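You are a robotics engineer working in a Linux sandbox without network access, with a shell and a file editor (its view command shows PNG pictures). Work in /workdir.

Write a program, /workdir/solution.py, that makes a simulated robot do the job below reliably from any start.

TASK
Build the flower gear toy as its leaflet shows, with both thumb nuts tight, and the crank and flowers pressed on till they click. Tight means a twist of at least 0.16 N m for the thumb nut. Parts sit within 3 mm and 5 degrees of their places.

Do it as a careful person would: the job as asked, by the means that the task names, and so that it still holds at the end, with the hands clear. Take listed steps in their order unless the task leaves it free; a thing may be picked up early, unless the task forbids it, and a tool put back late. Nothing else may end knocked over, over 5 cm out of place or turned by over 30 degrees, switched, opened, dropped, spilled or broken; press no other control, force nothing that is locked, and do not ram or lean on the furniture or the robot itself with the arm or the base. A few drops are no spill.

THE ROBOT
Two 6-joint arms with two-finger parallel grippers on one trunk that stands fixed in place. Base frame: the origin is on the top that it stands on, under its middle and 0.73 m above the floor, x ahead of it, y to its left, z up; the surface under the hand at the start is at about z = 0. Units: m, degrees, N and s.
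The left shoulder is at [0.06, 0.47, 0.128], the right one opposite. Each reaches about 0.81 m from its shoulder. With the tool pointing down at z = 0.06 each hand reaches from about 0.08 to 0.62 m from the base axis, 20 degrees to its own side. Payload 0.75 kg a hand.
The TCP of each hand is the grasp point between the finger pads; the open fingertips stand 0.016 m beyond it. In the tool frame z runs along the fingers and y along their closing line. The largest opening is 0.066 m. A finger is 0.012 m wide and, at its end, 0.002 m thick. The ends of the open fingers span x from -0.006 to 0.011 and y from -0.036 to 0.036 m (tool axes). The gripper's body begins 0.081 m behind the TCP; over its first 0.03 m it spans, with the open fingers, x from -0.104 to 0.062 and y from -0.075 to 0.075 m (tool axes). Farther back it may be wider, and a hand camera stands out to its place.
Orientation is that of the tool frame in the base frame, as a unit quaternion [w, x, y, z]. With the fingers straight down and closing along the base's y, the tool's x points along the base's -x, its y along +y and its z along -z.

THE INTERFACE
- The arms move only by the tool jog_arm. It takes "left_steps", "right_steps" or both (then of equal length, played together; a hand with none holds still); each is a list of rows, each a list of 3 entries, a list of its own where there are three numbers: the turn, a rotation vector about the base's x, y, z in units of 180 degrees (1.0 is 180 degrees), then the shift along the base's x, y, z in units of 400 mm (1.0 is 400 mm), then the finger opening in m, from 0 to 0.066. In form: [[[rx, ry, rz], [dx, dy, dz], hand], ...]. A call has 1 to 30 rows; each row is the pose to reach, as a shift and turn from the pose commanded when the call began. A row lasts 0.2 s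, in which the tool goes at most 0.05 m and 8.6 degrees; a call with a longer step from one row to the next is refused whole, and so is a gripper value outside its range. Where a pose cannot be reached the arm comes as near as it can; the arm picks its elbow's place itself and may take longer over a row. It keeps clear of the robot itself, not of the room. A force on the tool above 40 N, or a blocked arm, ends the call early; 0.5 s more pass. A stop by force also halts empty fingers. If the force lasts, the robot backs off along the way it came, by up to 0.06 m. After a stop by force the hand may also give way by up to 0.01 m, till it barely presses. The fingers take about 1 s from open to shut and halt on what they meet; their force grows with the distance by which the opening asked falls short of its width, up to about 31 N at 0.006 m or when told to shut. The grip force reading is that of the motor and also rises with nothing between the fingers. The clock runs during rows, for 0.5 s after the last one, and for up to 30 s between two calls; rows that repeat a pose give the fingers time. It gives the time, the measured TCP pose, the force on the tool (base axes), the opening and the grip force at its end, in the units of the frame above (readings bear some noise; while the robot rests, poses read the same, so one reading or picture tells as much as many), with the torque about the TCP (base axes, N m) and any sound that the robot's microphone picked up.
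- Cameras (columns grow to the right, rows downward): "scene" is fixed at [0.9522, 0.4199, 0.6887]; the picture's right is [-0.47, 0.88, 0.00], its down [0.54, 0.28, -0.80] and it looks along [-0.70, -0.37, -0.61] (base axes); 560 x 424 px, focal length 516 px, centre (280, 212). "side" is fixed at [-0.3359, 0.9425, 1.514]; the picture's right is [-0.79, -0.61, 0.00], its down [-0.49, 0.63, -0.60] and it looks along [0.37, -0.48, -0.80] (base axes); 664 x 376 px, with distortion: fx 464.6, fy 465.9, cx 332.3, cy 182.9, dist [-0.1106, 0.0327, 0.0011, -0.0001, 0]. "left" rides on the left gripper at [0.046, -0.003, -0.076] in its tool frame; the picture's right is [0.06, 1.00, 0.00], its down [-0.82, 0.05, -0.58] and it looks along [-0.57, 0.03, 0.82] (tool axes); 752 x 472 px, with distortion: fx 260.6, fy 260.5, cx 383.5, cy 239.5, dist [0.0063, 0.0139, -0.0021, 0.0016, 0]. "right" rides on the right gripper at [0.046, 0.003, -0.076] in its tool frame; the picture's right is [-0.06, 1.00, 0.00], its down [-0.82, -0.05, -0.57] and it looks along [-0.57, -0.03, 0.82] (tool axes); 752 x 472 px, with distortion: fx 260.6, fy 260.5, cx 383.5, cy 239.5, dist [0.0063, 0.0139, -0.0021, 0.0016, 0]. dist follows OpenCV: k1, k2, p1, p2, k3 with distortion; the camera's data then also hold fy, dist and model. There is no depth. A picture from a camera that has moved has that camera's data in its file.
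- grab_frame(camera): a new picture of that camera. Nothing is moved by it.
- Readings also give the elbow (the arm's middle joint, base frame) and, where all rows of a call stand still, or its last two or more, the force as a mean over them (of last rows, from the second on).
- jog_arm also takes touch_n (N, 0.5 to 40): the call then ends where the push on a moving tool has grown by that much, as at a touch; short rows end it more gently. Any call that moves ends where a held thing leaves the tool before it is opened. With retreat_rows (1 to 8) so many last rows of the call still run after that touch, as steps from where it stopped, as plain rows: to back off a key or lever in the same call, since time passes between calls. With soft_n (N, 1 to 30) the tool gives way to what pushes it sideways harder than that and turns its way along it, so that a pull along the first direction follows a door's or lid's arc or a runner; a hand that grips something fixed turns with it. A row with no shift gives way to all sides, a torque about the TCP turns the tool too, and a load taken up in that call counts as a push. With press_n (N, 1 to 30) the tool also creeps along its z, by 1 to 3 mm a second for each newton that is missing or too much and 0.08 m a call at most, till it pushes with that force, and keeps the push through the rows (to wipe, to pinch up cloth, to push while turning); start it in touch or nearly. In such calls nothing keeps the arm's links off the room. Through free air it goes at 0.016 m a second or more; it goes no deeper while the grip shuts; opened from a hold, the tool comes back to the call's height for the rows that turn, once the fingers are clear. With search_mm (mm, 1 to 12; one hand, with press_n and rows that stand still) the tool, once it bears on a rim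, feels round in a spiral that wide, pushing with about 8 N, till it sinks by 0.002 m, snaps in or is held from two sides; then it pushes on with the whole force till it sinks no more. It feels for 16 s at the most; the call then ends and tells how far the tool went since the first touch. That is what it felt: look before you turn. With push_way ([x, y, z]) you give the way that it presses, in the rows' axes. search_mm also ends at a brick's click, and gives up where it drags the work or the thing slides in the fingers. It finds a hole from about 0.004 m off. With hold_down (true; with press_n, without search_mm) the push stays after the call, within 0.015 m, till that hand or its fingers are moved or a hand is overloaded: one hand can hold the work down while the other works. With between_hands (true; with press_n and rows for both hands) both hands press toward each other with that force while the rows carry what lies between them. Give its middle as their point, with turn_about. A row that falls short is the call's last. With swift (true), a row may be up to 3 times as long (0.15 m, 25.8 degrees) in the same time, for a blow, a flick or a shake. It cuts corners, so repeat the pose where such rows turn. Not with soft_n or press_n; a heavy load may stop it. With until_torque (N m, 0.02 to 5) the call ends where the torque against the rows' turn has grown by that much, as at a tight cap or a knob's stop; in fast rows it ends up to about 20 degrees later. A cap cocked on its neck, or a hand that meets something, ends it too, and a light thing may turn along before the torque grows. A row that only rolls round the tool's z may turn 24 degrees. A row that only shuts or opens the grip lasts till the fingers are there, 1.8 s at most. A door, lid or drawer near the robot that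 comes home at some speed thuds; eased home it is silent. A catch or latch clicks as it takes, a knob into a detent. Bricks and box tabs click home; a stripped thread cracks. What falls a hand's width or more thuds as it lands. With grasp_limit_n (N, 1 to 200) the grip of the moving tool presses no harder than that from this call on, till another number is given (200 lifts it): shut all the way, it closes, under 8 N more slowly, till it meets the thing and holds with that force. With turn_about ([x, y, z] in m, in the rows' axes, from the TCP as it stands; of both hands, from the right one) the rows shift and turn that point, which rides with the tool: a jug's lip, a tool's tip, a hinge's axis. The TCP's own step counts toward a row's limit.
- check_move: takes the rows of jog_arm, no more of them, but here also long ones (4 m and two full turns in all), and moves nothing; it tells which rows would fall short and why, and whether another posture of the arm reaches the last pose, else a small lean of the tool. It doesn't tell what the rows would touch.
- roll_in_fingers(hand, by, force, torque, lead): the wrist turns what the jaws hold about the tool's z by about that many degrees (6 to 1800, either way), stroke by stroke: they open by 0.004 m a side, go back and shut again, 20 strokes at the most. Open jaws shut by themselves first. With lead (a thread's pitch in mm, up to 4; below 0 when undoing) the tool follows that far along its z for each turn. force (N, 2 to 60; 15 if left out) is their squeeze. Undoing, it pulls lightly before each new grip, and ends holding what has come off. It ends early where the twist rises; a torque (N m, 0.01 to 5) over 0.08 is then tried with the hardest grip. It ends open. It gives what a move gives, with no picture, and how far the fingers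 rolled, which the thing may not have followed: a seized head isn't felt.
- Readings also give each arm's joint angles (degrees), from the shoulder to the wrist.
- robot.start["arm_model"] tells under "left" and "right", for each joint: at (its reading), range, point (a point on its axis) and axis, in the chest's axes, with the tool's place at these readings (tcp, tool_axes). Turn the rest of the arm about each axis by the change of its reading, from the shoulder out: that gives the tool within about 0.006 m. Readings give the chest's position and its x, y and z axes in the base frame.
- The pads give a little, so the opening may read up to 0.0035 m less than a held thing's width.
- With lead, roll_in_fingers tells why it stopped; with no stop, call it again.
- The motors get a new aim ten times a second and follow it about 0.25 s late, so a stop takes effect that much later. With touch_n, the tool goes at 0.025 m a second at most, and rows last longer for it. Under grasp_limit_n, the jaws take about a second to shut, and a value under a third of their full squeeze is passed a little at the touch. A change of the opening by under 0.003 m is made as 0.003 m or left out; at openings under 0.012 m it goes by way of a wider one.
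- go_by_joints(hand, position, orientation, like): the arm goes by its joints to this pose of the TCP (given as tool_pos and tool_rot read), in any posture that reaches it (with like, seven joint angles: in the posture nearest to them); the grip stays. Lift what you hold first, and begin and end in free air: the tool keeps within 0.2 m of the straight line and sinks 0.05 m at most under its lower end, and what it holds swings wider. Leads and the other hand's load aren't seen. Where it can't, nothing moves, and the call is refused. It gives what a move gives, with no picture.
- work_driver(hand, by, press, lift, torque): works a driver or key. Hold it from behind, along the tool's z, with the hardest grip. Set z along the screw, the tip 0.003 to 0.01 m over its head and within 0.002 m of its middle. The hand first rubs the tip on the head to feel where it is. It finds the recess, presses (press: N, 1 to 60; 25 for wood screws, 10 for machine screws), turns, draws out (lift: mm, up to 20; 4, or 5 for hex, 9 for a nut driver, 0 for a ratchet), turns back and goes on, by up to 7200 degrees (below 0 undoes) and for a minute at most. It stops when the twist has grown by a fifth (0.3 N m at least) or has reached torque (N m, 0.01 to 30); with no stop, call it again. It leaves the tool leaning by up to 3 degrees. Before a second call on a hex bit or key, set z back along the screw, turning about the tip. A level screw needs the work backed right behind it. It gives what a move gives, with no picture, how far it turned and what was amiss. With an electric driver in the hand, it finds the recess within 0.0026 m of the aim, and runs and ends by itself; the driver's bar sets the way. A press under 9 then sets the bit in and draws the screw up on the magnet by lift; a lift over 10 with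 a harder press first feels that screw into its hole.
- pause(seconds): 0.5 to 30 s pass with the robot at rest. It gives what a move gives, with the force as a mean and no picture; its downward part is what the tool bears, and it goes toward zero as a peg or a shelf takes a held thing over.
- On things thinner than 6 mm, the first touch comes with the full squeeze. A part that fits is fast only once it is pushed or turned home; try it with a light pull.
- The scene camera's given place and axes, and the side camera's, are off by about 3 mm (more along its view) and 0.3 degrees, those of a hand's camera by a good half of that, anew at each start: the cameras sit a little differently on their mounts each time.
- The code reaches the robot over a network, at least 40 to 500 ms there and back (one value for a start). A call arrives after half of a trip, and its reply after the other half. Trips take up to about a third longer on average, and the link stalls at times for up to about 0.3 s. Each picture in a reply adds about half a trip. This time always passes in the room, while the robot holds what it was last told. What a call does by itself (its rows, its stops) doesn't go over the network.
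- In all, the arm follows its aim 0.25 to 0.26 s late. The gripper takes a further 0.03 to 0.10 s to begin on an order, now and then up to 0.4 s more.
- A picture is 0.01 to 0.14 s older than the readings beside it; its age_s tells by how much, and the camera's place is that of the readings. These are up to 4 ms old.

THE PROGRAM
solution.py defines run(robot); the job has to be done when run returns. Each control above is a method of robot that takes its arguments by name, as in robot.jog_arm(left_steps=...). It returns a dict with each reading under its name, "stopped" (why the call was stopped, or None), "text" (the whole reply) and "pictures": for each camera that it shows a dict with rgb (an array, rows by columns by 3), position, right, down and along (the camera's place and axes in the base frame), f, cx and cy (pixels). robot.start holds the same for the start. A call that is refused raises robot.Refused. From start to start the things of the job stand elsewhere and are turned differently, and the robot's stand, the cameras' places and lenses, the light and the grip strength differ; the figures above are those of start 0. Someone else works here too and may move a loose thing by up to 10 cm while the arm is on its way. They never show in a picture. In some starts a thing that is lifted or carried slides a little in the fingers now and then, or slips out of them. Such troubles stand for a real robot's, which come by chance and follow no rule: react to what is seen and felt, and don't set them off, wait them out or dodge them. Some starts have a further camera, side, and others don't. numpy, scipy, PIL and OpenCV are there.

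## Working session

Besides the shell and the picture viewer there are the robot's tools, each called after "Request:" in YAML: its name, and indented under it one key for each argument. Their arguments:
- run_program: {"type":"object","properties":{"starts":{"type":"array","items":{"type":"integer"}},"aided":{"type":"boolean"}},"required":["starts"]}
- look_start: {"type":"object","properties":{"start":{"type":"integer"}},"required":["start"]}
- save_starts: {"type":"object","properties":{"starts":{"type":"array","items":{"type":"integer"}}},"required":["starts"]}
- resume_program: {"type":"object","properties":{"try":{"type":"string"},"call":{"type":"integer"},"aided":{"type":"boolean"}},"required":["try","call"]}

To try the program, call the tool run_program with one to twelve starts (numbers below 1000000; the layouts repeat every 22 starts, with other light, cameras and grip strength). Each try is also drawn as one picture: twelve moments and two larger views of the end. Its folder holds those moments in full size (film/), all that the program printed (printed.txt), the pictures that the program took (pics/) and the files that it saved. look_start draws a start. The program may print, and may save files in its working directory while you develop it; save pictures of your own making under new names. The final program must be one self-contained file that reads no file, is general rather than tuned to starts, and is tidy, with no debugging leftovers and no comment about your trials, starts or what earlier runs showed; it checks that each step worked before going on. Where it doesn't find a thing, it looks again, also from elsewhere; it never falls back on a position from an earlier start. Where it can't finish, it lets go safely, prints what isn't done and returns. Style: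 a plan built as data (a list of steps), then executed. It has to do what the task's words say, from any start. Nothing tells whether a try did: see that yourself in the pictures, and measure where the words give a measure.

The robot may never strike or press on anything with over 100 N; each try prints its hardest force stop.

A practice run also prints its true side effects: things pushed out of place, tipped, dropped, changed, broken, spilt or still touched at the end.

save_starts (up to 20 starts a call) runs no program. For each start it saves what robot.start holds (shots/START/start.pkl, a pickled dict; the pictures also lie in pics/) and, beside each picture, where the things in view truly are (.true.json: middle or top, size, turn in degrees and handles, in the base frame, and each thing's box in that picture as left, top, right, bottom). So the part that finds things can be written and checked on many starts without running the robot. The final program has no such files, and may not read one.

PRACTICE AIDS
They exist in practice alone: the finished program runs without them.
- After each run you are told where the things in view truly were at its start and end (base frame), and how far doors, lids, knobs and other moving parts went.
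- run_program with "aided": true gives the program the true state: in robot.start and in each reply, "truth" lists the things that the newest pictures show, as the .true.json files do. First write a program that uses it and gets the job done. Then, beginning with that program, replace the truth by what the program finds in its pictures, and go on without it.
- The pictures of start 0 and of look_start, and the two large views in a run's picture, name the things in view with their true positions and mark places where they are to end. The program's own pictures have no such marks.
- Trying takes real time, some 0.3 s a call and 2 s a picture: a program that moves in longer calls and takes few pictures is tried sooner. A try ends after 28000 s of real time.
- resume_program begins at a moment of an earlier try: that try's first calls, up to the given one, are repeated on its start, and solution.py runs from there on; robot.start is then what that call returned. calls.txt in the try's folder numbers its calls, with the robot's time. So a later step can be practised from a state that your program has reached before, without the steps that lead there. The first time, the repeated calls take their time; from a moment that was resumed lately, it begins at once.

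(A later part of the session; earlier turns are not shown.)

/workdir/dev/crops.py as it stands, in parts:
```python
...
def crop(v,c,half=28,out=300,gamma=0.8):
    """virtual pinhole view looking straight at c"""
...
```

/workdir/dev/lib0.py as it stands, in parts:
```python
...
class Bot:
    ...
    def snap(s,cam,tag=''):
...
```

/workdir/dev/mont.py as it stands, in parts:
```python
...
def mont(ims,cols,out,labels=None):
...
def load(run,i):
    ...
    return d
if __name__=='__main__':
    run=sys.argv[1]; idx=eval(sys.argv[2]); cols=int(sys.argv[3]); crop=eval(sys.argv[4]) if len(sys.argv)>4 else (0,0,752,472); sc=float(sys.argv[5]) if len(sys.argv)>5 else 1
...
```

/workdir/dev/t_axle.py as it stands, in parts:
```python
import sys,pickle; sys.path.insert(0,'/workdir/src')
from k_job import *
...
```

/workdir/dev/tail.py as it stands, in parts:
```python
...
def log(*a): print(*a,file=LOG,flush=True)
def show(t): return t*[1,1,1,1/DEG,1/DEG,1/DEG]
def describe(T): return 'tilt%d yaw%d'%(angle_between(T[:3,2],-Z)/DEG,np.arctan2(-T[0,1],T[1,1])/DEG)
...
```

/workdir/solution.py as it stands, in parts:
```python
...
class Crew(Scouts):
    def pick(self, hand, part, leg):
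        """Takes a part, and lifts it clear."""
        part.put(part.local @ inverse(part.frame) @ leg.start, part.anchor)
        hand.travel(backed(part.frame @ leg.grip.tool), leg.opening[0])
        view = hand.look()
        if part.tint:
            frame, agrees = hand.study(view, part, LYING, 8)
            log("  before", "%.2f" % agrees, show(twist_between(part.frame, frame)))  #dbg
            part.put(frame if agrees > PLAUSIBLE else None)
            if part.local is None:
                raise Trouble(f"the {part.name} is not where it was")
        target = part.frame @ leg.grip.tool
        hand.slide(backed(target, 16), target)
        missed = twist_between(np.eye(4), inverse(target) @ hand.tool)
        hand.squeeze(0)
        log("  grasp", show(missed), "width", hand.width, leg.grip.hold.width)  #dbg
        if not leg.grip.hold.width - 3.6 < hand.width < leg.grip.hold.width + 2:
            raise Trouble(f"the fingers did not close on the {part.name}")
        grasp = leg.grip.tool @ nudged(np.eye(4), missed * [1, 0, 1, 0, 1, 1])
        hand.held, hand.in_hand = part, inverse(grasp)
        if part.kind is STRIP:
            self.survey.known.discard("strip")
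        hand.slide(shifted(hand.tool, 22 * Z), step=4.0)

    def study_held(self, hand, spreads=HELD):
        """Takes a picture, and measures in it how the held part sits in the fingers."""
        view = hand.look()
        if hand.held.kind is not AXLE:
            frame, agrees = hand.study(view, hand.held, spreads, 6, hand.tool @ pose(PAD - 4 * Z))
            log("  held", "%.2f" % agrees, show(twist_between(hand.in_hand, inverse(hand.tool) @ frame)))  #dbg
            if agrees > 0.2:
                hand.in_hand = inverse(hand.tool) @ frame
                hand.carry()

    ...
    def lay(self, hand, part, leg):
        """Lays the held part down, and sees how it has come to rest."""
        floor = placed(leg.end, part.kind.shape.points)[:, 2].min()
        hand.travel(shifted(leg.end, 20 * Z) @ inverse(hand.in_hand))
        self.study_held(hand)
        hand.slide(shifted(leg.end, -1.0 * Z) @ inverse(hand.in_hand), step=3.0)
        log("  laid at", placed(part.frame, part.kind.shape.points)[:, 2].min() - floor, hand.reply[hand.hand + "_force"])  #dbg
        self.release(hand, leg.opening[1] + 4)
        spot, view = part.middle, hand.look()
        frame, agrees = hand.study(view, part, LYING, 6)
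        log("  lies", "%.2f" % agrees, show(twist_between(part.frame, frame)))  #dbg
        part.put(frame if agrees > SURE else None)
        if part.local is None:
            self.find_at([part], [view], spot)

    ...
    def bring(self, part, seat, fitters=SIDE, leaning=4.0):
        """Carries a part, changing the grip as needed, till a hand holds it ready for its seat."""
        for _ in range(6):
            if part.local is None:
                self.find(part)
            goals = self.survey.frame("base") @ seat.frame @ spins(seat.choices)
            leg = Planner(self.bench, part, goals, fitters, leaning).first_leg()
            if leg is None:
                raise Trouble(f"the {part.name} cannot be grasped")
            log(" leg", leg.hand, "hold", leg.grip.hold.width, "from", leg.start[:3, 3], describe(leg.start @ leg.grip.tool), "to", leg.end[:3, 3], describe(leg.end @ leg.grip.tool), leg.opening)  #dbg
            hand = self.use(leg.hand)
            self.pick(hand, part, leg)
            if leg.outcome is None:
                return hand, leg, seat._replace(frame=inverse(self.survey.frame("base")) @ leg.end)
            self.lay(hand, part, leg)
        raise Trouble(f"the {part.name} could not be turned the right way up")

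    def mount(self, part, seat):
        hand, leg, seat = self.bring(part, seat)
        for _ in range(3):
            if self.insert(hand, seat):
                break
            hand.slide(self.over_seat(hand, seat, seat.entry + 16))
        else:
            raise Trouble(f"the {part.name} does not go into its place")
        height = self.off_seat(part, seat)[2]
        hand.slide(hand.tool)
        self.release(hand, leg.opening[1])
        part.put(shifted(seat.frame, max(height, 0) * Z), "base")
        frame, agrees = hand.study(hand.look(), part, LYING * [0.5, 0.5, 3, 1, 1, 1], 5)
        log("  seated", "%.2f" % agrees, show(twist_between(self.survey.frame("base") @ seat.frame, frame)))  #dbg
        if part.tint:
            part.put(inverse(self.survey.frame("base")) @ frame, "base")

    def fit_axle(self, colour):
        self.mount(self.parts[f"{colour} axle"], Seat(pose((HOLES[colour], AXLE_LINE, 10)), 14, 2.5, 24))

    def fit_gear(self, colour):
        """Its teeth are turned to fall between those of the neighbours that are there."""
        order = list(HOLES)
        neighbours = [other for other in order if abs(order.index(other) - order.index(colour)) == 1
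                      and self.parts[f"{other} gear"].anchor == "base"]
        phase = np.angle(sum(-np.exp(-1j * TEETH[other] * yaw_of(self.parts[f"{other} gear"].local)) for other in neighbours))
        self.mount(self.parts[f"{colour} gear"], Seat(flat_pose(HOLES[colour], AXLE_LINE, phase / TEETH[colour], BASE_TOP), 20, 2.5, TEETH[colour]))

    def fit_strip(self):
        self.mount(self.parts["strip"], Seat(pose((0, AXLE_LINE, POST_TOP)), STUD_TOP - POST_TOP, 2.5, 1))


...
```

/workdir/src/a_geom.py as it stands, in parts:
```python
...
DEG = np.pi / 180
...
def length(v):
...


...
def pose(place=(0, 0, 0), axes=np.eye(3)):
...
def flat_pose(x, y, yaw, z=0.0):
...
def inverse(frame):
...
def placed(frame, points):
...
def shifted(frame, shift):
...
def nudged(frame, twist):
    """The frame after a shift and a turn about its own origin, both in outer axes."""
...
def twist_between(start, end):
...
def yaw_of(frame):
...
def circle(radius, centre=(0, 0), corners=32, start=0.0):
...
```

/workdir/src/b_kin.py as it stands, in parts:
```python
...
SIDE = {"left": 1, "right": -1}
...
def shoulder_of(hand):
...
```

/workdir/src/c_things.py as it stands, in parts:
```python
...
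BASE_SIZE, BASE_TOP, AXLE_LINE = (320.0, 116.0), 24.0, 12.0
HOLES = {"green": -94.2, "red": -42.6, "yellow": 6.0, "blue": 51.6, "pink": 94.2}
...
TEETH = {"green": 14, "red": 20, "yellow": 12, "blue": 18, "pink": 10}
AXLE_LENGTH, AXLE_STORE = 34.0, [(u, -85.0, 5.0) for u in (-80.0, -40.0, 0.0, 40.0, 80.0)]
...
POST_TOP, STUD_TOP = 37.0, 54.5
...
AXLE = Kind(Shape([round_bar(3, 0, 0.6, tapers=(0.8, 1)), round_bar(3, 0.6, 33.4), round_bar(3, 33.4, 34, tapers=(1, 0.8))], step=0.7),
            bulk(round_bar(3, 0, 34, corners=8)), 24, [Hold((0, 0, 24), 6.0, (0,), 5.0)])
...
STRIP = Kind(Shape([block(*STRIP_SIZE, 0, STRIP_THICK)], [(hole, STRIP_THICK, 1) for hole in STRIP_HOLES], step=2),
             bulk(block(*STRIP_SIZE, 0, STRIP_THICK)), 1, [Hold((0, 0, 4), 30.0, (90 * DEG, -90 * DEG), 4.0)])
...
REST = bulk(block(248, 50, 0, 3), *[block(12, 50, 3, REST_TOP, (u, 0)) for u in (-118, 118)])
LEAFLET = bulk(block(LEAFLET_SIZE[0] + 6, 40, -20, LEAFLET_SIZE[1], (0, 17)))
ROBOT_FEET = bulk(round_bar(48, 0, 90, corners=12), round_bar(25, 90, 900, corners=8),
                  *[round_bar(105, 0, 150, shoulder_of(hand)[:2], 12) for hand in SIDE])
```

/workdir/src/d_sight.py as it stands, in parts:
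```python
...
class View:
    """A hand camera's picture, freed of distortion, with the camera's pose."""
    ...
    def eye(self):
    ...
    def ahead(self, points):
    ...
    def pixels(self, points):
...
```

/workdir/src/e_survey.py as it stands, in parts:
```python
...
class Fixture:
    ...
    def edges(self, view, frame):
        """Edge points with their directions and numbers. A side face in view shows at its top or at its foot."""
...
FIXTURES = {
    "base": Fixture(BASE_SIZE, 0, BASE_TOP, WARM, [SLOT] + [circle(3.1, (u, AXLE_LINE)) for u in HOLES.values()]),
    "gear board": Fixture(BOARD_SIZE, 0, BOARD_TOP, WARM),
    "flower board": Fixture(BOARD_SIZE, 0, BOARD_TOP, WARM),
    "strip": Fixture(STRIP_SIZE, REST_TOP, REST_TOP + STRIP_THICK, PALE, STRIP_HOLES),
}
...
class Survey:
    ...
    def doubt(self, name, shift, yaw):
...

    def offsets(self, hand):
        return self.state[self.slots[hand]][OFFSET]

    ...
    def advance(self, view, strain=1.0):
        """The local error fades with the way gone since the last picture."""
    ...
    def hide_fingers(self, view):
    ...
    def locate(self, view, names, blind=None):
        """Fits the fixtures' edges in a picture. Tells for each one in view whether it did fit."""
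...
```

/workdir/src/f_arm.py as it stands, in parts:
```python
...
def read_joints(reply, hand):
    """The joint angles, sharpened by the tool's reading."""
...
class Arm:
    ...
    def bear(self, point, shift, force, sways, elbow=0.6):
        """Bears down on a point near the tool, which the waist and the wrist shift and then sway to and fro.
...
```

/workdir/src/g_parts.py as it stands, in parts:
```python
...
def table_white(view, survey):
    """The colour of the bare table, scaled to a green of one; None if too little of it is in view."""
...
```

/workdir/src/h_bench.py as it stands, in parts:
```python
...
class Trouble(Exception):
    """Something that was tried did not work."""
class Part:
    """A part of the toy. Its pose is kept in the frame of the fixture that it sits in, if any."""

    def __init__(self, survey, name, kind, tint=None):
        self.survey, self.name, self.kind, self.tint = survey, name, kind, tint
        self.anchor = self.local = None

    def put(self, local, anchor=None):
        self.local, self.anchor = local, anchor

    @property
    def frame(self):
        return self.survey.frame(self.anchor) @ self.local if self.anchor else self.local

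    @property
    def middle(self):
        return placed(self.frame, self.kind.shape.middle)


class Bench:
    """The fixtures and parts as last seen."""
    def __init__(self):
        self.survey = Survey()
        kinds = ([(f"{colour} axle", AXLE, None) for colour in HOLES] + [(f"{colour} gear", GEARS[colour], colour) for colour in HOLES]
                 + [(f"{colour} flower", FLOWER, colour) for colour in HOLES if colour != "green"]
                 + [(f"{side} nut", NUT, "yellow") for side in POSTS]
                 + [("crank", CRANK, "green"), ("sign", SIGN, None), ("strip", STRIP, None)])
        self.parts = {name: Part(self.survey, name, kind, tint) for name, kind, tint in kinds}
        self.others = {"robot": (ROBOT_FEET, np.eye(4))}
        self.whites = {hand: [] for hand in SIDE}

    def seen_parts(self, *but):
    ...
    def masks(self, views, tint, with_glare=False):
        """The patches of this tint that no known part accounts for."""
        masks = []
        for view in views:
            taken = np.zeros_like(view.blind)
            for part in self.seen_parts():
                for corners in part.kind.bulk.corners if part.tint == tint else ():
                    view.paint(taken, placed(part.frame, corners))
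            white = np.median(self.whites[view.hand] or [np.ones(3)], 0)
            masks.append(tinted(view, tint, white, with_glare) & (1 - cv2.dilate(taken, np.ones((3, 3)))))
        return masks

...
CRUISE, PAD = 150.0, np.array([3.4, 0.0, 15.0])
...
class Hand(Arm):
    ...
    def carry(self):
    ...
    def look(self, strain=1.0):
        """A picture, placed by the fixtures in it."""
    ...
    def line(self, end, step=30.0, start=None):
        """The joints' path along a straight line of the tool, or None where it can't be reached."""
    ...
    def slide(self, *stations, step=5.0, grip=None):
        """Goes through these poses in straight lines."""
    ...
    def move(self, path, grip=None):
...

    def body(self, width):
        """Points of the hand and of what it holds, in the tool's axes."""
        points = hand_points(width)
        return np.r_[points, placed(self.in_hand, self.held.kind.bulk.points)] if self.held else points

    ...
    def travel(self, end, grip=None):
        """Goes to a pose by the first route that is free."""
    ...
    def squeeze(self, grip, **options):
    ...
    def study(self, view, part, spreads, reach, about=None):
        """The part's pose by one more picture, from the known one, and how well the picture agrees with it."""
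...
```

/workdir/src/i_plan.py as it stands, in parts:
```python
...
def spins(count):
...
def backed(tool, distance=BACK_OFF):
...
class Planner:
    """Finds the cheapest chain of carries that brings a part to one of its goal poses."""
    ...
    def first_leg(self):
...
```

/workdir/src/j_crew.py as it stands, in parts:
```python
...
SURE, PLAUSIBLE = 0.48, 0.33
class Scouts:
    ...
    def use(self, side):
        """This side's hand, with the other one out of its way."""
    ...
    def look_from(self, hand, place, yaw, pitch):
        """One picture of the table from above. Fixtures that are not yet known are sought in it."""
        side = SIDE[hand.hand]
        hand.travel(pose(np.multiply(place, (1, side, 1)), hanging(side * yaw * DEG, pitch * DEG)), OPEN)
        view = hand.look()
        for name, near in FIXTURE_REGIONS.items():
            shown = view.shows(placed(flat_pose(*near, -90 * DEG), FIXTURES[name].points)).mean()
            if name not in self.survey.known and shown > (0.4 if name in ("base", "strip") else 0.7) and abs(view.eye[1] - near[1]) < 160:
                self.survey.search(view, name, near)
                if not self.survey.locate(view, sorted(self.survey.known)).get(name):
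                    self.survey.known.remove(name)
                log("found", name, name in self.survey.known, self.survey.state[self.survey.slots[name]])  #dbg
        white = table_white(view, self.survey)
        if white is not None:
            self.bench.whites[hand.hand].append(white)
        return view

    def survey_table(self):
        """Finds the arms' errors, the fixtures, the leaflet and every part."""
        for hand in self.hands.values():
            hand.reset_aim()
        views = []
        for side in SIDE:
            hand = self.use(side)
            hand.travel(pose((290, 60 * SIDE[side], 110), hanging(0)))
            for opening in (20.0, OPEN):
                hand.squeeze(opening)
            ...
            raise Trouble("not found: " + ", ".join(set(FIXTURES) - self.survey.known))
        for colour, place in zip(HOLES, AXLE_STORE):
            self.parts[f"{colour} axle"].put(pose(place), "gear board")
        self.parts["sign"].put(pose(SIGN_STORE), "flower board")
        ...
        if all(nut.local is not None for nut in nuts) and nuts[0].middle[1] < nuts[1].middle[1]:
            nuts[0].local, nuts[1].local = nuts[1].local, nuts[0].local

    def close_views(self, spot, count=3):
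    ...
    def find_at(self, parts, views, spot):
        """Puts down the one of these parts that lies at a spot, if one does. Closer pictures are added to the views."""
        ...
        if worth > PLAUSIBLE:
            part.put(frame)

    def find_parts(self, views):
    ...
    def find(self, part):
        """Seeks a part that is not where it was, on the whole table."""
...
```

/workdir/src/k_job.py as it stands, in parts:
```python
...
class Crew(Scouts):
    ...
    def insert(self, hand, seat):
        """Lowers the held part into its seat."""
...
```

```bash
cd /workdir && grep -v "  look" runs/018_start2/log.txt | grep -v RESULT| cut -c1-130 | head -100; python3 dev/mont.py 018_start2 "range(2,38)" 12 "(351,135,421,245)" 2.2
```

```text
  plan 4.0 1 legs, checks 2
 leg left hold 6.0 from [205.96 360.85   5.  ] tilt0 yaw-39 to [295.33 -30.53  10.  ] tilt0 yaw-59 (19.0, 14.0)
  grasp [ 0.12 -1.16  0.54 -0.06  0.32  0.07] width 4.6 6.0
flat 0 snap 2
    peck [ 7.73 -0.65 13.16 -0.17  0.14 -0.01] [-6.2, 15.0, 8.0] 4.6
flat 1 snap 3
    peck [ 8.7  -0.8  13.05 -0.28 -0.24 -0.03] [5.2, -9.0, 15.0] 4.6
flat 2 snap 4
    peck [ 8.18 -0.28 13.1  -0.09 -0.06 -0.18] [0.3, -1.0, 10.7] 4.6
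trial 0 bias [-0.5  -0.04] snap 6 base [283.38 -24.68 -89.47]
    peck [-0.67  0.26  4.7   0.4   0.03  0.1 ] [-5.2, 12.3, -0.6] 4.6
    down [-0.01 -0.13 -1.14  0.34 -0.07  0.12] [4.8, -11.1, 10.8] 4.6
trial 1 bias [ 0.95 -0.31] snap 7 base [283.34 -24.69 -89.47]
    peck [-0.7   0.55  5.44  0.55  0.39 -0.06] [-3.3, 8.3, 1.1] 4.6
    down [-0.71  0.58 -1.08  0.5   0.34 -0.05] [3.1, -7.2, 9.2] 4.6
trial 2 bias [0.93 1.18] snap 8 base [283.29 -24.32 -89.45]
    peck [ 0.83 -0.01 12.72 -0.18  0.07 -0.  ] [-2.9, 5.1, 8.5] 4.6
trial 3 bias [ 0.47 -0.16] snap 9 base [283.22 -24.38 -89.46]
    peck [-0.36  0.51  5.43  0.54  0.06 -0.08] [-0.5, 0.1, 2.5] 4.6
    down [-0.54  0.48 -1.27  0.6   0.08 -0.07] [0.8, -4.7, 8.0] 4.6
trial 4 bias [-0.38  0.93] snap 10 base [283.14 -24.17 -89.46]
    peck [-0.53  0.65  6.94  0.05  0.02 -0.14] [-2.7, 4.5, 2.6] 4.6
    down [-0.36  0.42 -1.24  0.34  0.14 -0.13] [4.3, -10.1, 9.3] 4.6
trial 5 bias [-1.33  0.7 ] snap 11 base [282.87 -23.52 -89.42]
    peck [-0.67  1.07  6.82  0.17  0.16  0.22] [-4.2, 9.3, 2.2] 4.6
    down [-0.58  1.01 -1.28  0.45  0.22  0.22] [1.7, -3.1, 7.4] 4.6
trial 6 bias [ 0.23 -0.44] snap 12 base [282.63 -22.79 -89.35]
    peck [-0.34 -1.11 12.8  -0.15  0.06 -0.06] [-3.8, 7.0, 8.4] 4.6
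trial 7 bias [-0.84  0.54] snap 13 base [282.54 -22.84 -89.36]
    peck [-1.12  0.93  6.14  0.33  0.19  0.01] [-1.0, 2.0, 2.2] 4.6
    down [-0.8   0.66 -1.17  0.3   0.18  0.04] [3.0, -6.3, 9.2] 4.6
trial 8 bias [-1.43 -0.46] snap 14 base [282.29 -22.53 -89.4 ]
    peck [-0.77 -0.87 12.85 -0.29 -0.17  0.04] [-2.6, 7.3, 9.1] 4.6
trial 9 bias [0.49 0.09] snap 15 base [282.46 -22.57 -89.36]
    peck [ 0.9  -0.35 12.74 -0.18 -0.05  0.09] [-0.2, 1.6, 10.8] 4.6
trial 10 bias [ 0.02 -1.  ] snap 16 base [282.43 -22.45 -89.36]
    peck [ 1.14 -1.07 13.   -0.03 -0.06  0.19] [-3.9, 9.2, 8.3] 4.6
trial 11 bias [-1.46 -0.35] snap 17 base [282.38 -22.61 -89.36]
    peck [-1.95 -0.54 12.68 -0.02  0.1  -0.16] [-3.3, 7.7, 8.5] 4.6
trial 12 bias [-0.24  0.44] snap 18 base [282.31 -22.5  -89.38]
    peck [-0.76  0.74  6.19  0.32  0.26  0.05] [0.5, 0.4, 2.7] 4.6
    down [-0.31  0.1  -1.58  0.42  0.3   0.08] [0.9, -3.8, 8.7] 4.6
trial 13 bias [ 0.24 -0.97] snap 19 base [282.28 -22.44 -89.37]
    peck [ 1.25 -0.72 12.45 -0.11 -0.21 -0.03] [-2.8, 7.6, 8.1] 4.6
trial 14 bias [-0.49  1.42] snap 20 base [282.29 -22.47 -89.37]
    peck [-1.12  1.02  5.83  0.18  0.21 -0.04] [-4.2, 9.2, 0.7] 4.6
    down [-0.51  0.63 -1.78  0.14  0.1  -0.02] [3.9, -10.4, 11.7] 4.6
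trial 15 bias [-0.48  0.14] snap 21 base [282.25 -22.38 -89.36]
    peck [-0.65  0.51  6.8   0.25  0.13 -0.17] [2.2, -3.6, 3.1] 4.6
    down [-0.71  0.59 -1.75  0.31  0.12 -0.14] [-0.1, 2.4, 7.7] 4.6
trial 16 bias [0.67 0.75] snap 22 base [282.3  -22.28 -89.37]
    peck [-0.8   0.7   6.49  0.19  0.22 -0.12] [1.0, -3.7, 3.2] 4.6
    down [-0.46  0.48 -1.72  0.2   0.22 -0.08] [2.6, -5.5, 9.3] 4.6
trial 17 bias [-1.23  0.86] snap 23 base [282.19 -22.08 -89.38]
    peck [-0.78  0.59 10.68 -0.12 -0.04  0.01] [-1.6, 4.2, 5.6] 4.6
trial 18 bias [0.14 0.48] snap 24 base [282.31 -22.13 -89.34]
    peck [ 0.62 -0.33 12.11 -0.11 -0.02 -0.01] [2.4, -5.3, 12.0] 4.6
trial 19 bias [-0.08  1.  ] snap 25 base [282.19 -22.07 -89.34]
    peck [-1.13  1.07  6.23  0.2   0.22  0.01] [-4.9, 11.2, 0.3] 4.6
    down [-0.93  0.79 -1.5   0.15  0.16  0.08] [-0.7, -0.7, 7.1] 4.6
trial 20 bias [-0.  -1.5] snap 26 base [282.16 -22.06 -89.35]
    peck [-0.72 -2.24 12.3  -0.26  0.11  0.11] [-2.4, 5.0, 10.0] 4.6
trial 21 bias [-0.09  0.49] snap 27 base [282.18 -22.01 -89.35]
    peck [-1.16  1.52  5.86  0.42  0.45 -0.14] [-3.3, 5.6, 2.1] 4.6
    down [-1.02  1.06 -1.94  0.53  0.45 -0.2 ] [1.6, -3.1, 8.0] 4.6
trial 22 bias [-1.    0.09] snap 28 base [282.1  -21.61 -89.33]
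    peck [-1.65 -0.69 12.3  -0.26  0.05 -0.15] [-1.7, 4.1, 10.3] 4.6
trial 23 bias [ 1.49 -0.19] snap 29 base [282.1  -21.55 -89.34]
    peck [ 1.89 -1.04 12.02 -0.09 -0.16 -0.01] [4.6, -9.7, 14.8] 4.6
trial 24 bias [ 0.49 -0.12] snap 30 base [282.01 -21.6  -89.35]
    peck [ 1.09 -0.23 12.06 -0.27 -0.05 -0.35] [-2.1, 6.3, 9.8] 4.6
trial 25 bias [-0.16 -0.99] snap 31 base [282.06 -21.51 -89.35]
    peck [-0.01 -1.29 12.11  0.   -0.02 -0.04] [3.5, -7.9, 14.4] 4.6
trial 26 bias [-1.45 -0.38] snap 32 base [282.07 -21.68 -89.32]
    peck [-1.73 -0.93 11.92 -0.1  -0.13 -0.03] [0.6, -3.3, 12.4] 4.6
trial 27 bias [-0.08  0.49] snap 33 base [282.09 -21.61 -89.34]
    peck [-0.84  0.75  5.67  0.39  0.09  0.15] [-5.7, 10.3, 0.4] 4.6
    down [-0.75  0.9  -2.17  0.61  0.15  0.16] [2.4, -3.7, 7.9] 4.6
trial 28 bias [0.53 0.85] snap 34 base [281.96 -21.42 -89.32]
    peck [-0.71  0.74  5.97  0.51  0.11 -0.39] [-3.3, 3.6, 2.4] 4.6
    down [-0.61  0.32 -1.81  0.7   0.18 -0.45] [1.5, -3.4, 7.2] 4.6
trial 29 bias [ 1.47 -0.29] snap 35 base [281.73 -20.95 -89.29]
    peck [ 1.87 -0.9  11.69 -0.24  0.07  0.18] [1.0, -0.9, 10.2] 4.6
time 215.43932104110718 216Traceback (most recent call last):
  File "/workdir/dev/mont.py", line 18, in <module>
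    ims=[load(run,i)['rgb'][crop[1]:crop[3],crop[0]:crop[2]] for i in idx]
         ~~~~^^^^^^^
  File "/workdir/dev/mont.py", line 13, in load
    d=pickle.load(open(glob.glob(f'/workdir/runs/{run}*/snaps/{i:03d}_*')[0],'rb'))
                       ~~~~~~~~~~~~~~~~~~~~~~~~~~~~~~~~~~~~~~~~~~~~~~~~~~^^^
IndexError: list index out of range
```

View /workdir/tmp/a.png

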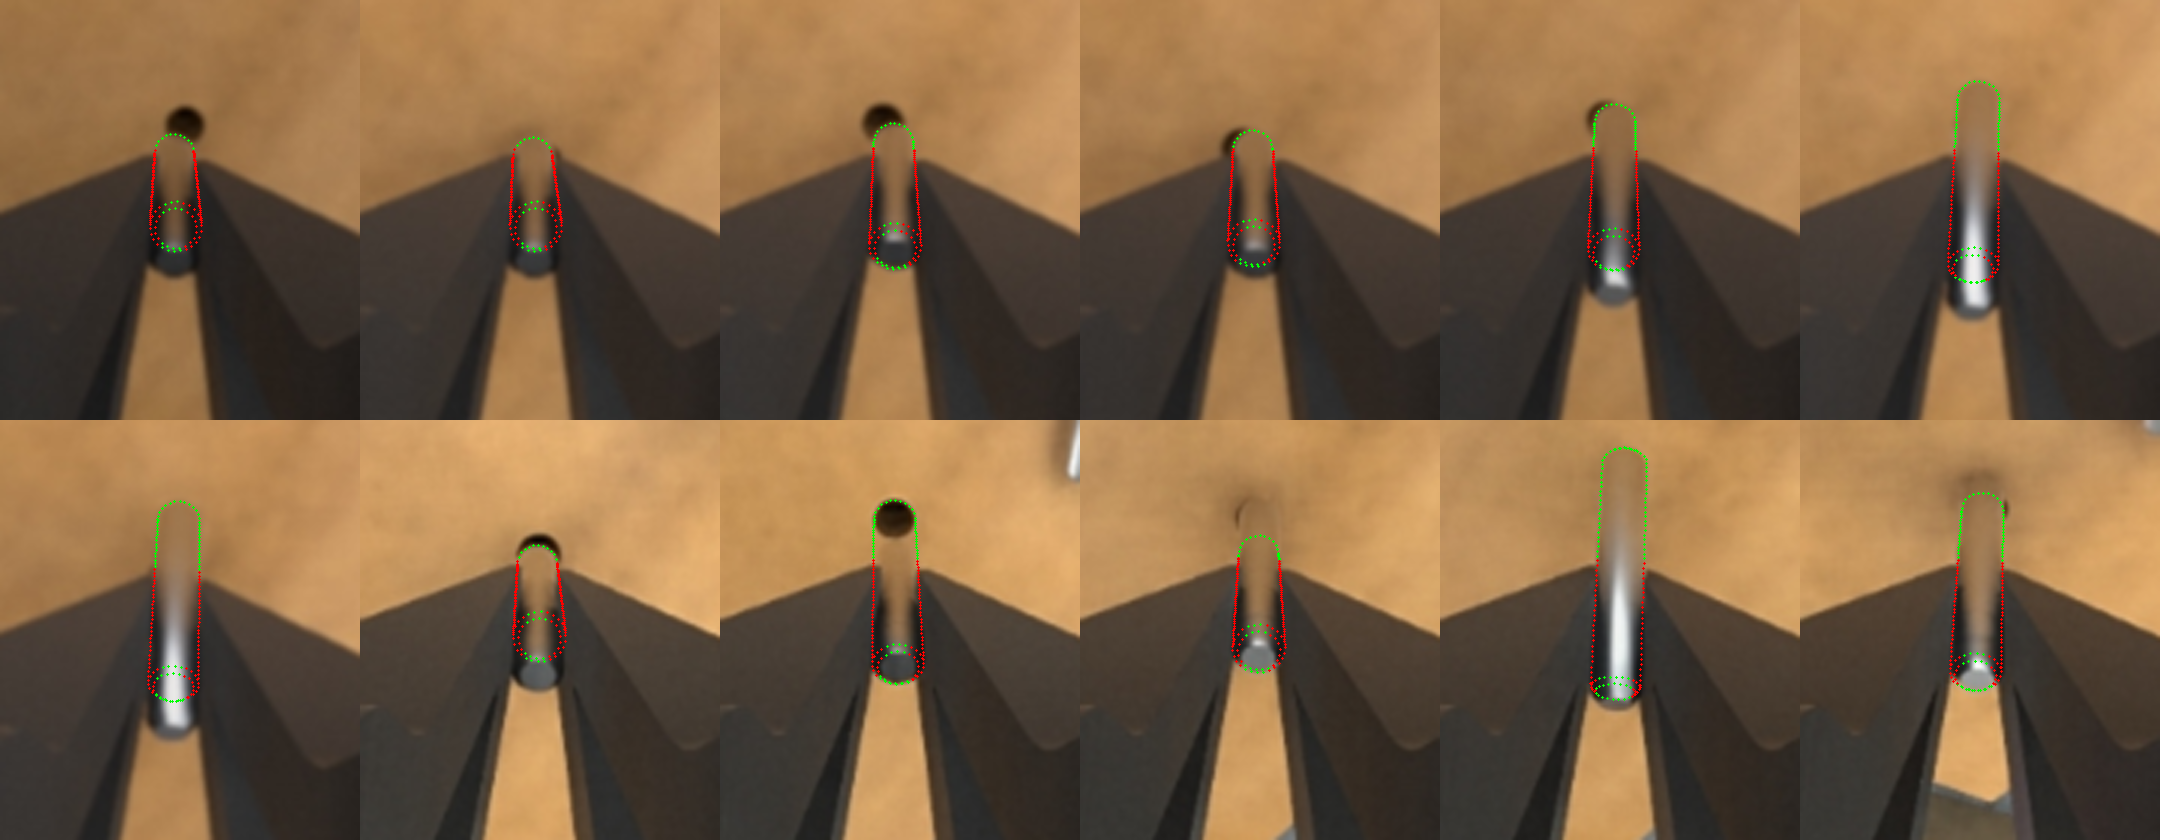

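```bash
cd /workdir && python3 dev/mont.py 018_start2 "[2,3,4,5,6,9,13,16,18,24,30,35]" 12 "(351,135,421,245)" 2
```

```text
(no output)
```

View /workdir/tmp/a.png

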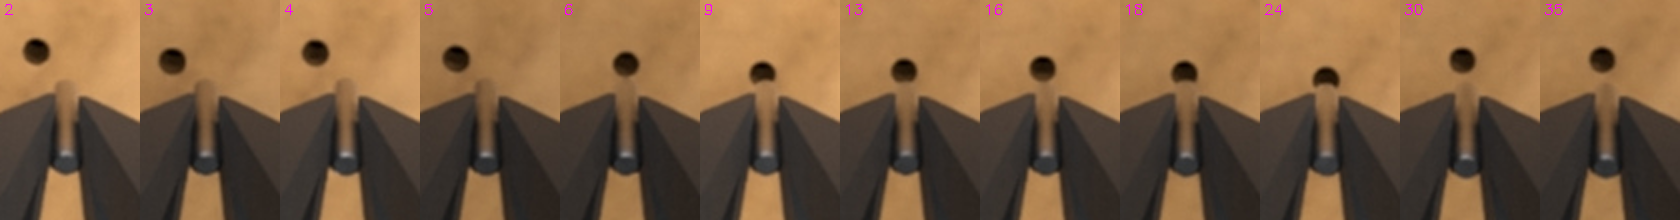

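```bash
cd /workdir && cat > dev/ovs.py <<'EOF'
"""python3 ovs.py RUN STATE snap[,snap] [crop] [scale]: overlays known parts and fixtures"""
import sys,pickle; sys.path.insert(0,'/workdir/src')
from k_job import *
from mont import load,mont
np.set_printoptions(precision=2,suppress=True,linewidth=200)
def bench_of(run,k):
    d=pickle.load(open(f'/workdir/runs/{run}/state{k:02d}.pkl','rb')); b=Bench(); b.survey.__dict__.update(d['survey']); b.whites=d['whites']
    for n,p in d['parts'].items(): b.parts[n].__dict__.update(p)
    for n,F in d['others'].items(): b.others[n]=({'robot':ROBOT_FEET,'rest':REST,'leaflet':LEAFLET}[n],F)
    return b
def view_of(b,run,i):
    d=load(run,i); S=b.survey; q=read_joints(d['read'],d['cam'])
    v=View(d['cam'],d,q,d['read'][d['cam']+'_width']*1000); S.advance(v); S.hide_fingers(v); v.fits=S.locate(v,sorted(S.known)); return v
def draw(v,things,crop,sc):
    im=cv2.resize(v.rgb[crop[1]:crop[3],crop[0]:crop[2]],None,fx=sc,fy=sc,interpolation=cv2.INTER_CUBIC)
    for shape,F in things:
        p=placed(F,shape.edges(placed(inverse(F),v.eye))[0]); p=p[v.ahead(p)[:,2]>10]
        for q in v.pixels(p):
            if np.abs(q).max()<3000: cv2.circle(im,tuple(np.round((q-crop[:2]+0.5)*sc-0.5).astype(int)),0,(0,255,0),-1)
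    return im
if __name__=='__main__':
    run=sys.argv[1]; b=bench_of(run,int(sys.argv[2])); crop=eval(sys.argv[4]) if len(sys.argv)>4 else (0,0,752,472); sc=float(sys.argv[5]) if len(sys.argv)>5 else 1.5
    ims=[]
    for i in eval('['+sys.argv[3]+']'):
        v=view_of(b,run,i); print(i,v.fits); ims.append(draw(v,[(p.kind.shape,p.frame) for p in b.seen_parts()],crop,sc))
    mont(ims,2 if len(ims)>1 else 1,'/workdir/tmp/a.png')
EOF
cd dev; python3 ovs.py 014_start5 7 67 "(150,30,620,330)" 2; python3 - <<'EOF'
from ovs import *
for k in range(1,8):
    b=bench_of('014_start5',k); print(k,[b.survey.state[b.survey.slots[n]]*[1,1,1/DEG] for n in FIXTURES])
EOF
```

```text
67 {'base': True, 'gear board': True}
1 [array([290.32, -20.82, -93.69]), array([298.62, 282.42, -87.9 ]), array([ 315.23, -341.27,  -89.76]), array([404.17, -25.93, -89.84])]
2 [array([290.24, -20.87, -93.72]), array([298.59, 282.44, -87.9 ]), array([ 315.23, -341.24,  -89.76]), array([404.16, -25.88, -89.84])]
3 [array([290.28, -20.73, -93.72]), array([298.58, 282.44, -87.9 ]), array([ 315.22, -341.24,  -89.76]), array([404.15, -25.88, -89.84])]
4 [array([290.2 , -20.95, -93.68]), array([298.41, 282.47, -87.88]), array([ 315.2 , -341.2 ,  -89.75]), array([404.06, -25.83, -89.83])]
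5 [array([290.18, -20.99, -93.67]), array([298.42, 282.51, -87.88]), array([ 315.2 , -341.15,  -89.75]), array([404.1 , -25.78, -89.82])]
6 [array([290.18, -21.19, -93.69]), array([298.48, 282.49, -87.88]), array([ 315.22, -341.17,  -89.75]), array([404.16, -25.8 , -89.82])]
7 [array([290.42, -21.22, -93.71]), array([298.67, 282.31, -87.89]), array([ 315.28, -341.36,  -89.76]), array([404.29, -26.01, -89.83])]
```

View /workdir/tmp/a.png

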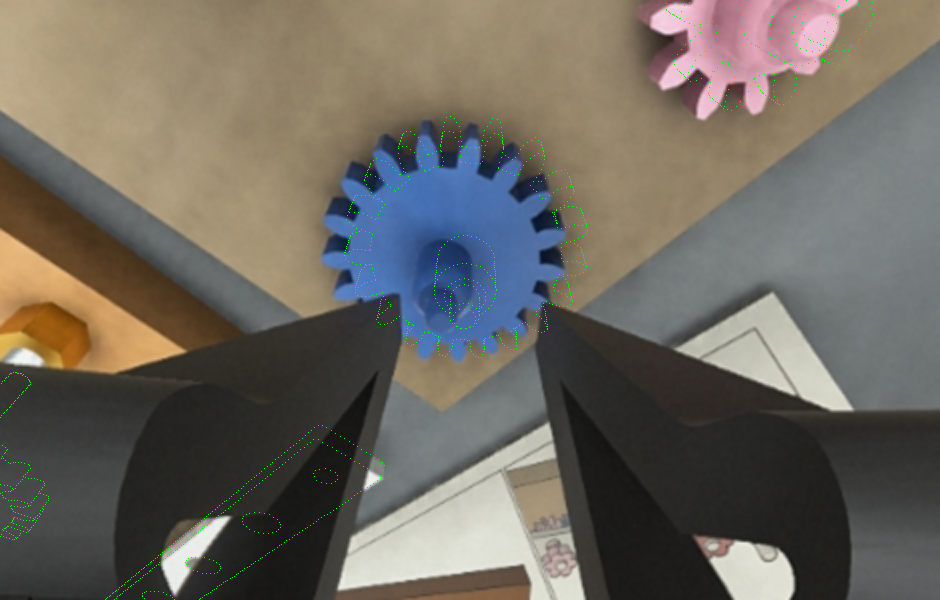

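```bash
cd /workdir && python3 - <<'EOF'
def sub(f,a,b,n=1):
    s=open(f).read(); assert s.count(a)>=1,(f,a); open(f,'w').write(s.replace(a,b,n))
sub('src/e_survey.py','''    def offsets(self, hand):
''','''    def pinned(self, frame, names=FIXTURES):
        """A pose in the frame of the nearest fixture, so that it follows when that one is measured anew."""
        name = min(self.known & set(names), key=lambda name: length((self.frame(name) - frame)[:2, 3]), default=None)
        return (inverse(self.frame(name)) @ frame if name else frame), name

    def offsets(self, hand):
''')
sub('src/h_bench.py','''    @property
    def frame(self):
''','''    def leave(self, frame):
        self.put(*self.survey.pinned(frame, ("gear board", "flower board")))

    @property
    def frame(self):
''')
sub('src/j_crew.py','''        white = table_white(view, self.survey)
''','''        view.pin = self.survey.pinned(view.pose)
        white = table_white(view, self.survey)
''')
sub('src/j_crew.py','''        for colour, place in zip(HOLES, AXLE_STORE):
''','''        for view in views:
            local, anchor = view.pin
            view.pose = self.survey.frame(anchor) @ local if anchor else local
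        for colour, place in zip(HOLES, AXLE_STORE):
''')
sub('src/j_crew.py','''            nuts[0].local, nuts[1].local = nuts[1].local, nuts[0].local
''','''            for nut, frame in zip(nuts, (nuts[1].frame, nuts[0].frame)):
                nut.leave(frame)
''')
sub('src/j_crew.py','''            part.put(frame)
''','''            part.leave(frame)
''')
sub('src/h_bench.py','''    def body(self, width):
''','''    def dip(self, end, beyond):
        """Goes down to a pose, and beyond it by the shoulder alone, so that what is met is not scraped sideways."""
        path = self.line(end, 2.0)
        if not path:
            raise Trouble("a place is out of reach")
        lever = length((end[:3, 3] - shoulder_of(self.hand))[:2])
        self.move(path + [path[-1] + np.eye(6)[1] * depth / lever for depth in np.arange(beyond, 0, -1.7)[::-1]])

    def body(self, width):
''')
EOF
cat > src/k_job.py <<'EOF'
from j_crew import *


# ---------------------------------------------------------------- both hands: handling the parts

# A part's pose in the base when it is home, how high above that it meets its counterpart, and the number of turns
# about its axis that do as well.
Seat = namedtuple("Seat", "frame entry choices")
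LYING = np.r_[2.0, 2.0, 0.7, 2 * DEG, 2 * DEG, 3 * DEG]
HELD = np.r_[1.5, 0.3, 1.0, 1 * DEG, 3 * DEG, 3 * DEG]
SLACK = 2.5


class Guess:
    """Where an opening truly is, beside its measured place, in view of the misses so far."""

    def __init__(self):
        self.places = np.stack(np.meshgrid(*[np.arange(-3.6, 3.7, 0.3)] * 2, [0.0]), -1).reshape(-1, 3)
        self.odds = 1 / (1 + (self.places ** 2).sum(1) / 2) ** 3

    def chances(self, landing, catch):
        return 1 / (1 + (((self.places - landing * [1, 1, 0]) ** 2).sum(-1) / catch ** 2) ** 2)

    def best(self):
        return self.places[np.argmax(self.chances(self.places[:, None], 1.2) @ self.odds)]

    def missed(self, landing):
        self.odds = self.odds * (1 - 0.85 * self.chances(landing, 1.0))


class Crew(Scouts):
    def pick(self, hand, part, leg):
        """Takes a part, and lifts it clear."""
        part.put(part.local @ inverse(part.frame) @ leg.start, part.anchor)
        hand.travel(backed(part.frame @ leg.grip.tool), leg.opening[0])
        view = hand.look()
        if part.tint:
            frame, agrees = hand.study(view, part, LYING, 8)
            log("  before", "%.2f" % agrees, show(twist_between(part.frame, frame)))  #dbg
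            if agrees < PLAUSIBLE:
                part.put(None)
                raise Trouble(f"the {part.name} is not where it was")
            part.leave(frame)
        target = part.frame @ leg.grip.tool
        hand.slide(backed(target, 16), target)
        missed = twist_between(np.eye(4), inverse(target) @ hand.tool)
        hand.squeeze(0)
        log("  grasp", show(missed), "width", hand.width, leg.grip.hold.width)  #dbg
        if not leg.grip.hold.width - 3.6 < hand.width < leg.grip.hold.width + 2:
            raise Trouble(f"the fingers did not close on the {part.name}")
        grasp = leg.grip.tool @ nudged(np.eye(4), missed * [1, 0, 1, 0, 1, 1])
        hand.held, hand.in_hand = part, inverse(grasp)
        if part.kind is STRIP:
            self.survey.known.discard("strip")
        hand.slide(shifted(hand.tool, 22 * Z), step=4.0)

    def study_held(self, hand, spreads=HELD):
        """Takes a picture, and measures in it how the held part sits in the fingers."""
        view = hand.look()
        if hand.held.kind is not AXLE:
            frame, agrees = hand.study(view, hand.held, spreads, 6, hand.tool @ pose(PAD - 4 * Z))
            log("  held", "%.2f" % agrees, show(twist_between(hand.in_hand, inverse(hand.tool) @ frame)))  #dbg
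            if agrees > 0.2:
                hand.in_hand = inverse(hand.tool) @ frame
                hand.carry()

    def release(self, hand, opening):
        hand.squeeze(opening)
        hand.held = None
        hand.slide(backed(hand.tool), step=6.0)

    def lay(self, hand, part, leg):
        """Lays the held part down, and sees how it has come to rest."""
        floor = placed(leg.end, part.kind.shape.points)[:, 2].min()  #dbg
        hand.travel(shifted(leg.end, 20 * Z) @ inverse(hand.in_hand))
        self.study_held(hand)
        hand.dip(shifted(leg.end, 0.5 * Z) @ inverse(hand.in_hand), 3.0)
        log("  laid at", placed(part.frame, part.kind.shape.points)[:, 2].min() - floor, hand.reply[hand.hand + "_force"])  #dbg
        self.release(hand, leg.opening[1] + 4)
        spot, view = part.middle, hand.look()
        frame, agrees = hand.study(view, part, LYING, 6)
        log("  lies", "%.2f" % agrees, show(twist_between(part.frame, frame)))  #dbg
        part.leave(frame)
        if agrees < SURE:
            part.put(None)
            self.find_at([part], [view], spot)

    def bring(self, part, seat, fitters=SIDE, leaning=4.0):
        """Carries a part, changing the grip as needed, till a hand holds it ready for its seat."""
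        for _ in range(6):
            if part.local is None:
                self.find(part)
            goals = self.survey.frame("base") @ seat.frame @ spins(seat.choices)
            leg = Planner(self.bench, part, goals, fitters, leaning).first_leg()
            if leg is None:
                raise Trouble(f"the {part.name} cannot be grasped")
            log(" leg", leg.hand, "hold", leg.grip.hold.width, "from", leg.start[:3, 3], describe(leg.start @ leg.grip.tool), "to", leg.end[:3, 3], describe(leg.end @ leg.grip.tool), leg.opening)  #dbg
            hand = self.use(leg.hand)
            self.pick(hand, part, leg)
            if leg.outcome is None:
                return hand, leg, seat._replace(frame=inverse(self.survey.frame("base")) @ leg.end)
            self.lay(hand, part, leg)
        raise Trouble(f"the {part.name} could not be turned the right way up")

    def over_seat(self, hand, seat, height, beside=0):
        return shifted(self.survey.frame("base") @ seat.frame, height * Z + beside) @ inverse(hand.in_hand)

    def off_seat(self, part, seat):
        return twist_between(self.survey.frame("base") @ seat.frame, part.frame)

    def engage(self, hand, seat, depth=5.0):
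        """Lowers the held part till it has entered this deep. After a miss it lifts it, looks, and tries beside."""
        part, guess, drift = hand.held, Guess(), 0 * Z
        hand.travel(self.over_seat(hand, seat, seat.entry + 22))
        self.study_held(hand)
        for _ in range(12):
            aim = guess.best()
            hand.slide(self.over_seat(hand, seat, seat.entry + 12, aim - drift), step=3.0)
            self.study_held(hand, HELD / 2)
            hand.dip(self.over_seat(hand, seat, seat.entry - 3, aim - drift), 5.0)
            log("  peck", aim[:2], show(self.off_seat(part, seat)), hand.reply[hand.hand + "_force"])  #dbg
            if 2.5 < seat.entry - self.off_seat(part, seat)[2] < depth:
                hand.bear(part.frame[:3, 3], 0 * Z, 13.0, np.zeros((3, 2)))
                log("  bear", show(self.off_seat(part, seat)), hand.reply[hand.hand + "_force"])  #dbg
            landing = self.off_seat(part, seat)[:3]
            self.survey.doubt("base", 0.4, 0.15 * DEG)
            if seat.entry - landing[2] > depth:
                return
            guess.missed(landing)
            drift = drift + 0.3 * (landing - aim) * [1, 1, 0]
        raise Trouble(f"the {part.name} does not go into its place")

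    def lower(self, hand, seat, twist):
        """Takes the engaged part down to its seat. Where it catches, it is twisted to and fro by this angle."""
        part = hand.held
        for swing in (0, 0, twist, 1.5 * twist):
            off = self.off_seat(part, seat)
            beside, height = off[:3] * [0.7, 0.7, 0], max(off[2] - 5, 0)
            swings = [shifted(self.survey.frame("base") @ seat.frame @ flat_pose(0, 0, side * swing), height * Z + beside)
                      @ inverse(hand.in_hand) for side in (1, -1) if swing]
            if swings:
                hand.slide(*swings, step=2.0)
            hand.dip(self.over_seat(hand, seat, -1.0, beside), 4.0)
            log("  down", show(self.off_seat(part, seat)), hand.reply[hand.hand + "_force"])  #dbg
            self.survey.doubt("base", 0.5, 0.2 * DEG)
            if self.off_seat(part, seat)[2] < SLACK:
                return
        raise Trouble(f"the {part.name} does not go down")

    def leave_seated(self, hand, seat, opening):
        """Lets go of the seated part, and looks whether it is in its place."""
        part = hand.held
        hand.slide(hand.tool)
        self.release(hand, opening)
        part.put(seat.frame, "base")
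        frame, agrees = hand.study(hand.look(), part, LYING * [0.5, 0.5, 3, 1, 1, 1], 5)
        log("  seated", "%.2f" % agrees, show(twist_between(self.survey.frame("base") @ seat.frame, frame)))  #dbg
        if part.tint:
            part.put(inverse(self.survey.frame("base")) @ frame, "base")

    def mount(self, part, seat, twist):
        hand, leg, seat = self.bring(part, seat)
        self.engage(hand, seat)
        self.lower(hand, seat, twist)
        self.leave_seated(hand, seat, leg.opening[1])

    def fit_axle(self, colour):
        self.mount(self.parts[f"{colour} axle"], Seat(pose((HOLES[colour], AXLE_LINE, 10)), 14, 24), 5 * DEG)

    def fit_gear(self, colour):
        """Its teeth are turned to fall between those of the neighbours that are there."""
        order = list(HOLES)
        neighbours = [other for other in order if abs(order.index(other) - order.index(colour)) == 1
                      and self.parts[f"{other} gear"].anchor == "base"]
        phase = np.angle(sum(-np.exp(-1j * TEETH[other] * yaw_of(self.parts[f"{other} gear"].local)) for other in neighbours))
        seat = Seat(flat_pose(HOLES[colour], AXLE_LINE, phase / TEETH[colour], BASE_TOP), 20, TEETH[colour])
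        self.mount(self.parts[f"{colour} gear"], seat, 7 * DEG)

    def fit_strip(self):
        self.mount(self.parts["strip"], Seat(pose((0, AXLE_LINE, POST_TOP)), STUD_TOP - POST_TOP, 1), 0.7 * DEG)


PLAN = ([("survey_table",)] + [("fit_axle", colour) for colour in HOLES]
        + [("fit_gear", colour) for colour in ("red", "blue", "green", "yellow", "pink")] + [("fit_strip",)])
EOF
python3 dev/build.py resume=014_start2:11
```

```text
1786 lines
```

Request:
resume_program:
  try: "014_start2"
  call: 247

```text
start 2: the program ran to its end; ended at 460 s after 16 calls; force stops 0; side effects: none; picture: runs/019_start2/film.png
truly, at the start (base frame, m): gear toy base middle [0.28, -0.025, 0.027], turned -90.0 degrees; green hub gear middle [0.287, 0.243, 0.034], turned -85.0 degrees; red hub gear middle [0.39, 0.393, 0.034], turned 67.0 degrees; yellow hub gear middle [0.28, 0.356, 0.034], turned -51.0 degrees; blue hub gear middle [0.371, 0.193, 0.034], turned 33.0 degrees; pink hub gear middle [0.373, 0.295, 0.034], turned -17.0 degrees; bridge strip middle [0.4, -0.025, 0.018], turned -90.0 degrees; gift sign middle [0.235, -0.4, 0.026], turned -90.0 degrees; green crank middle [0.38, -0.179, 0.008], turned -98.0 degrees; red flower middle [0.391, -0.356, 0.028], turned -135.0 degrees; yellow flower middle [0.303, -0.438, 0.028], turned -135.0 degrees; blue flower middle [0.33, -0.375, 0.028], turned 41.0 degrees; pink flower middle [0.276, -0.298, 0.028], turned -90.0 degrees; thumb nut middle [0.185, -0.221, 0.007], turned -46.0 degrees; thumb nut middle [0.204, -0.329, 0.024], turned -15.0 degrees; bridge rest middle [0.4, -0.025, 0.007], turned -90.0 degrees
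truly, at the end (base frame, m): gear toy base middle [0.28, -0.025, 0.027], turned -90.0 degrees; green hub gear middle [0.292, 0.068, 0.041], turned -106.0 degrees; red hub gear middle [0.291, 0.017, 0.041], turned 18.0 degrees; yellow hub gear middle [0.292, -0.032, 0.041], turned -74.0 degrees; blue hub gear middle [0.292, -0.077, 0.041], turned 9.0 degrees; pink hub gear middle [0.292, -0.12, 0.041], turned -72.0 degrees; bridge strip middle [0.291, -0.026, 0.041], turned -90.0 degrees; gift sign middle [0.235, -0.4, 0.026], turned -90.0 degrees; green crank middle [0.38, -0.179, 0.008], turned -98.0 degrees; red flower middle [0.391, -0.356, 0.028], turned -135.0 degrees; yellow flower middle [0.303, -0.438, 0.028], turned -135.0 degrees; blue flower middle [0.33, -0.375, 0.028], turned 41.0 degrees; pink flower middle [0.276, -0.298, 0.028], turned -90.0 degrees; thumb nut middle [0.185, -0.221, 0.007], turned -46.0 degrees; thumb nut middle [0.204, -0.329, 0.024], turned -15.0 degrees; bridge rest middle [0.4, -0.025, 0.007], turned -90.0 degrees
```

```bash
cd /workdir; cat runs/019_start2/log.txt; ls runs/019_start2 runs/019_start2/snaps; tail -5 runs/019_start2/calls.txt | cut -c1-200; python3 dev/mont.py 019_start2 "range(0,4)" 2
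```

```text
STEP 11 fit_strip [] call 247 t 431.1 real 0 cpu 1
  plan 5.0 1 legs, checks 6
 leg right hold 30.0 from [403.27 -23.87  14.  ] tilt0 yaw90 to [295.41 -25.2   37.  ] tilt0 yaw90 (43.0, 38.0)
  look 0 {'gear b': False, 'strip': True, 'base': True} 6.1
  grasp [ 0.63  0.54 -0.16 -0.01  0.06  0.09] width 29.4 30.0
  look 1 {'base': True, 'gear b': True} 6.3
  held 0.89 [-1.81 -0.07 -0.75  0.17 -0.27  0.05]
  look 2 {'base': True, 'gear b': True} 3.4
  held 0.88 [-0.04 -0.   -0.01  0.02  0.02 -0.  ]
  peck [-0. -0.] [-0.91 -0.18  9.87 -0.13  0.18  0.02] [-2.1, -2.4, 1.9]
  down [-0.84 -0.08  0.72  0.14 -0.13 -0.12] [-0.4, -1.7, 11.1]
  look 3 {'base': True, 'gear b': True} 4.6
  seated 0.90 [-0.51 -0.97  0.94 -0.05 -0.05 -0.1 ]
END call 263 real 28 cpu 1 MB 109
runs/019_start2:
calls.txt
film
film.png
log.pkl
log.txt
pics
printed.txt
snaps
solution.py
state11.pkl
state12.pkl

runs/019_start2/snaps:
000_right.pkl
001_right.pkl
002_right.pkl
003_right.pkl
259 455.9 s jog_arm
260 456.9 s jog_arm
261 457.9 s jog_arm
262 459.8 s jog_arm
263 459.9 s grab_frame
```

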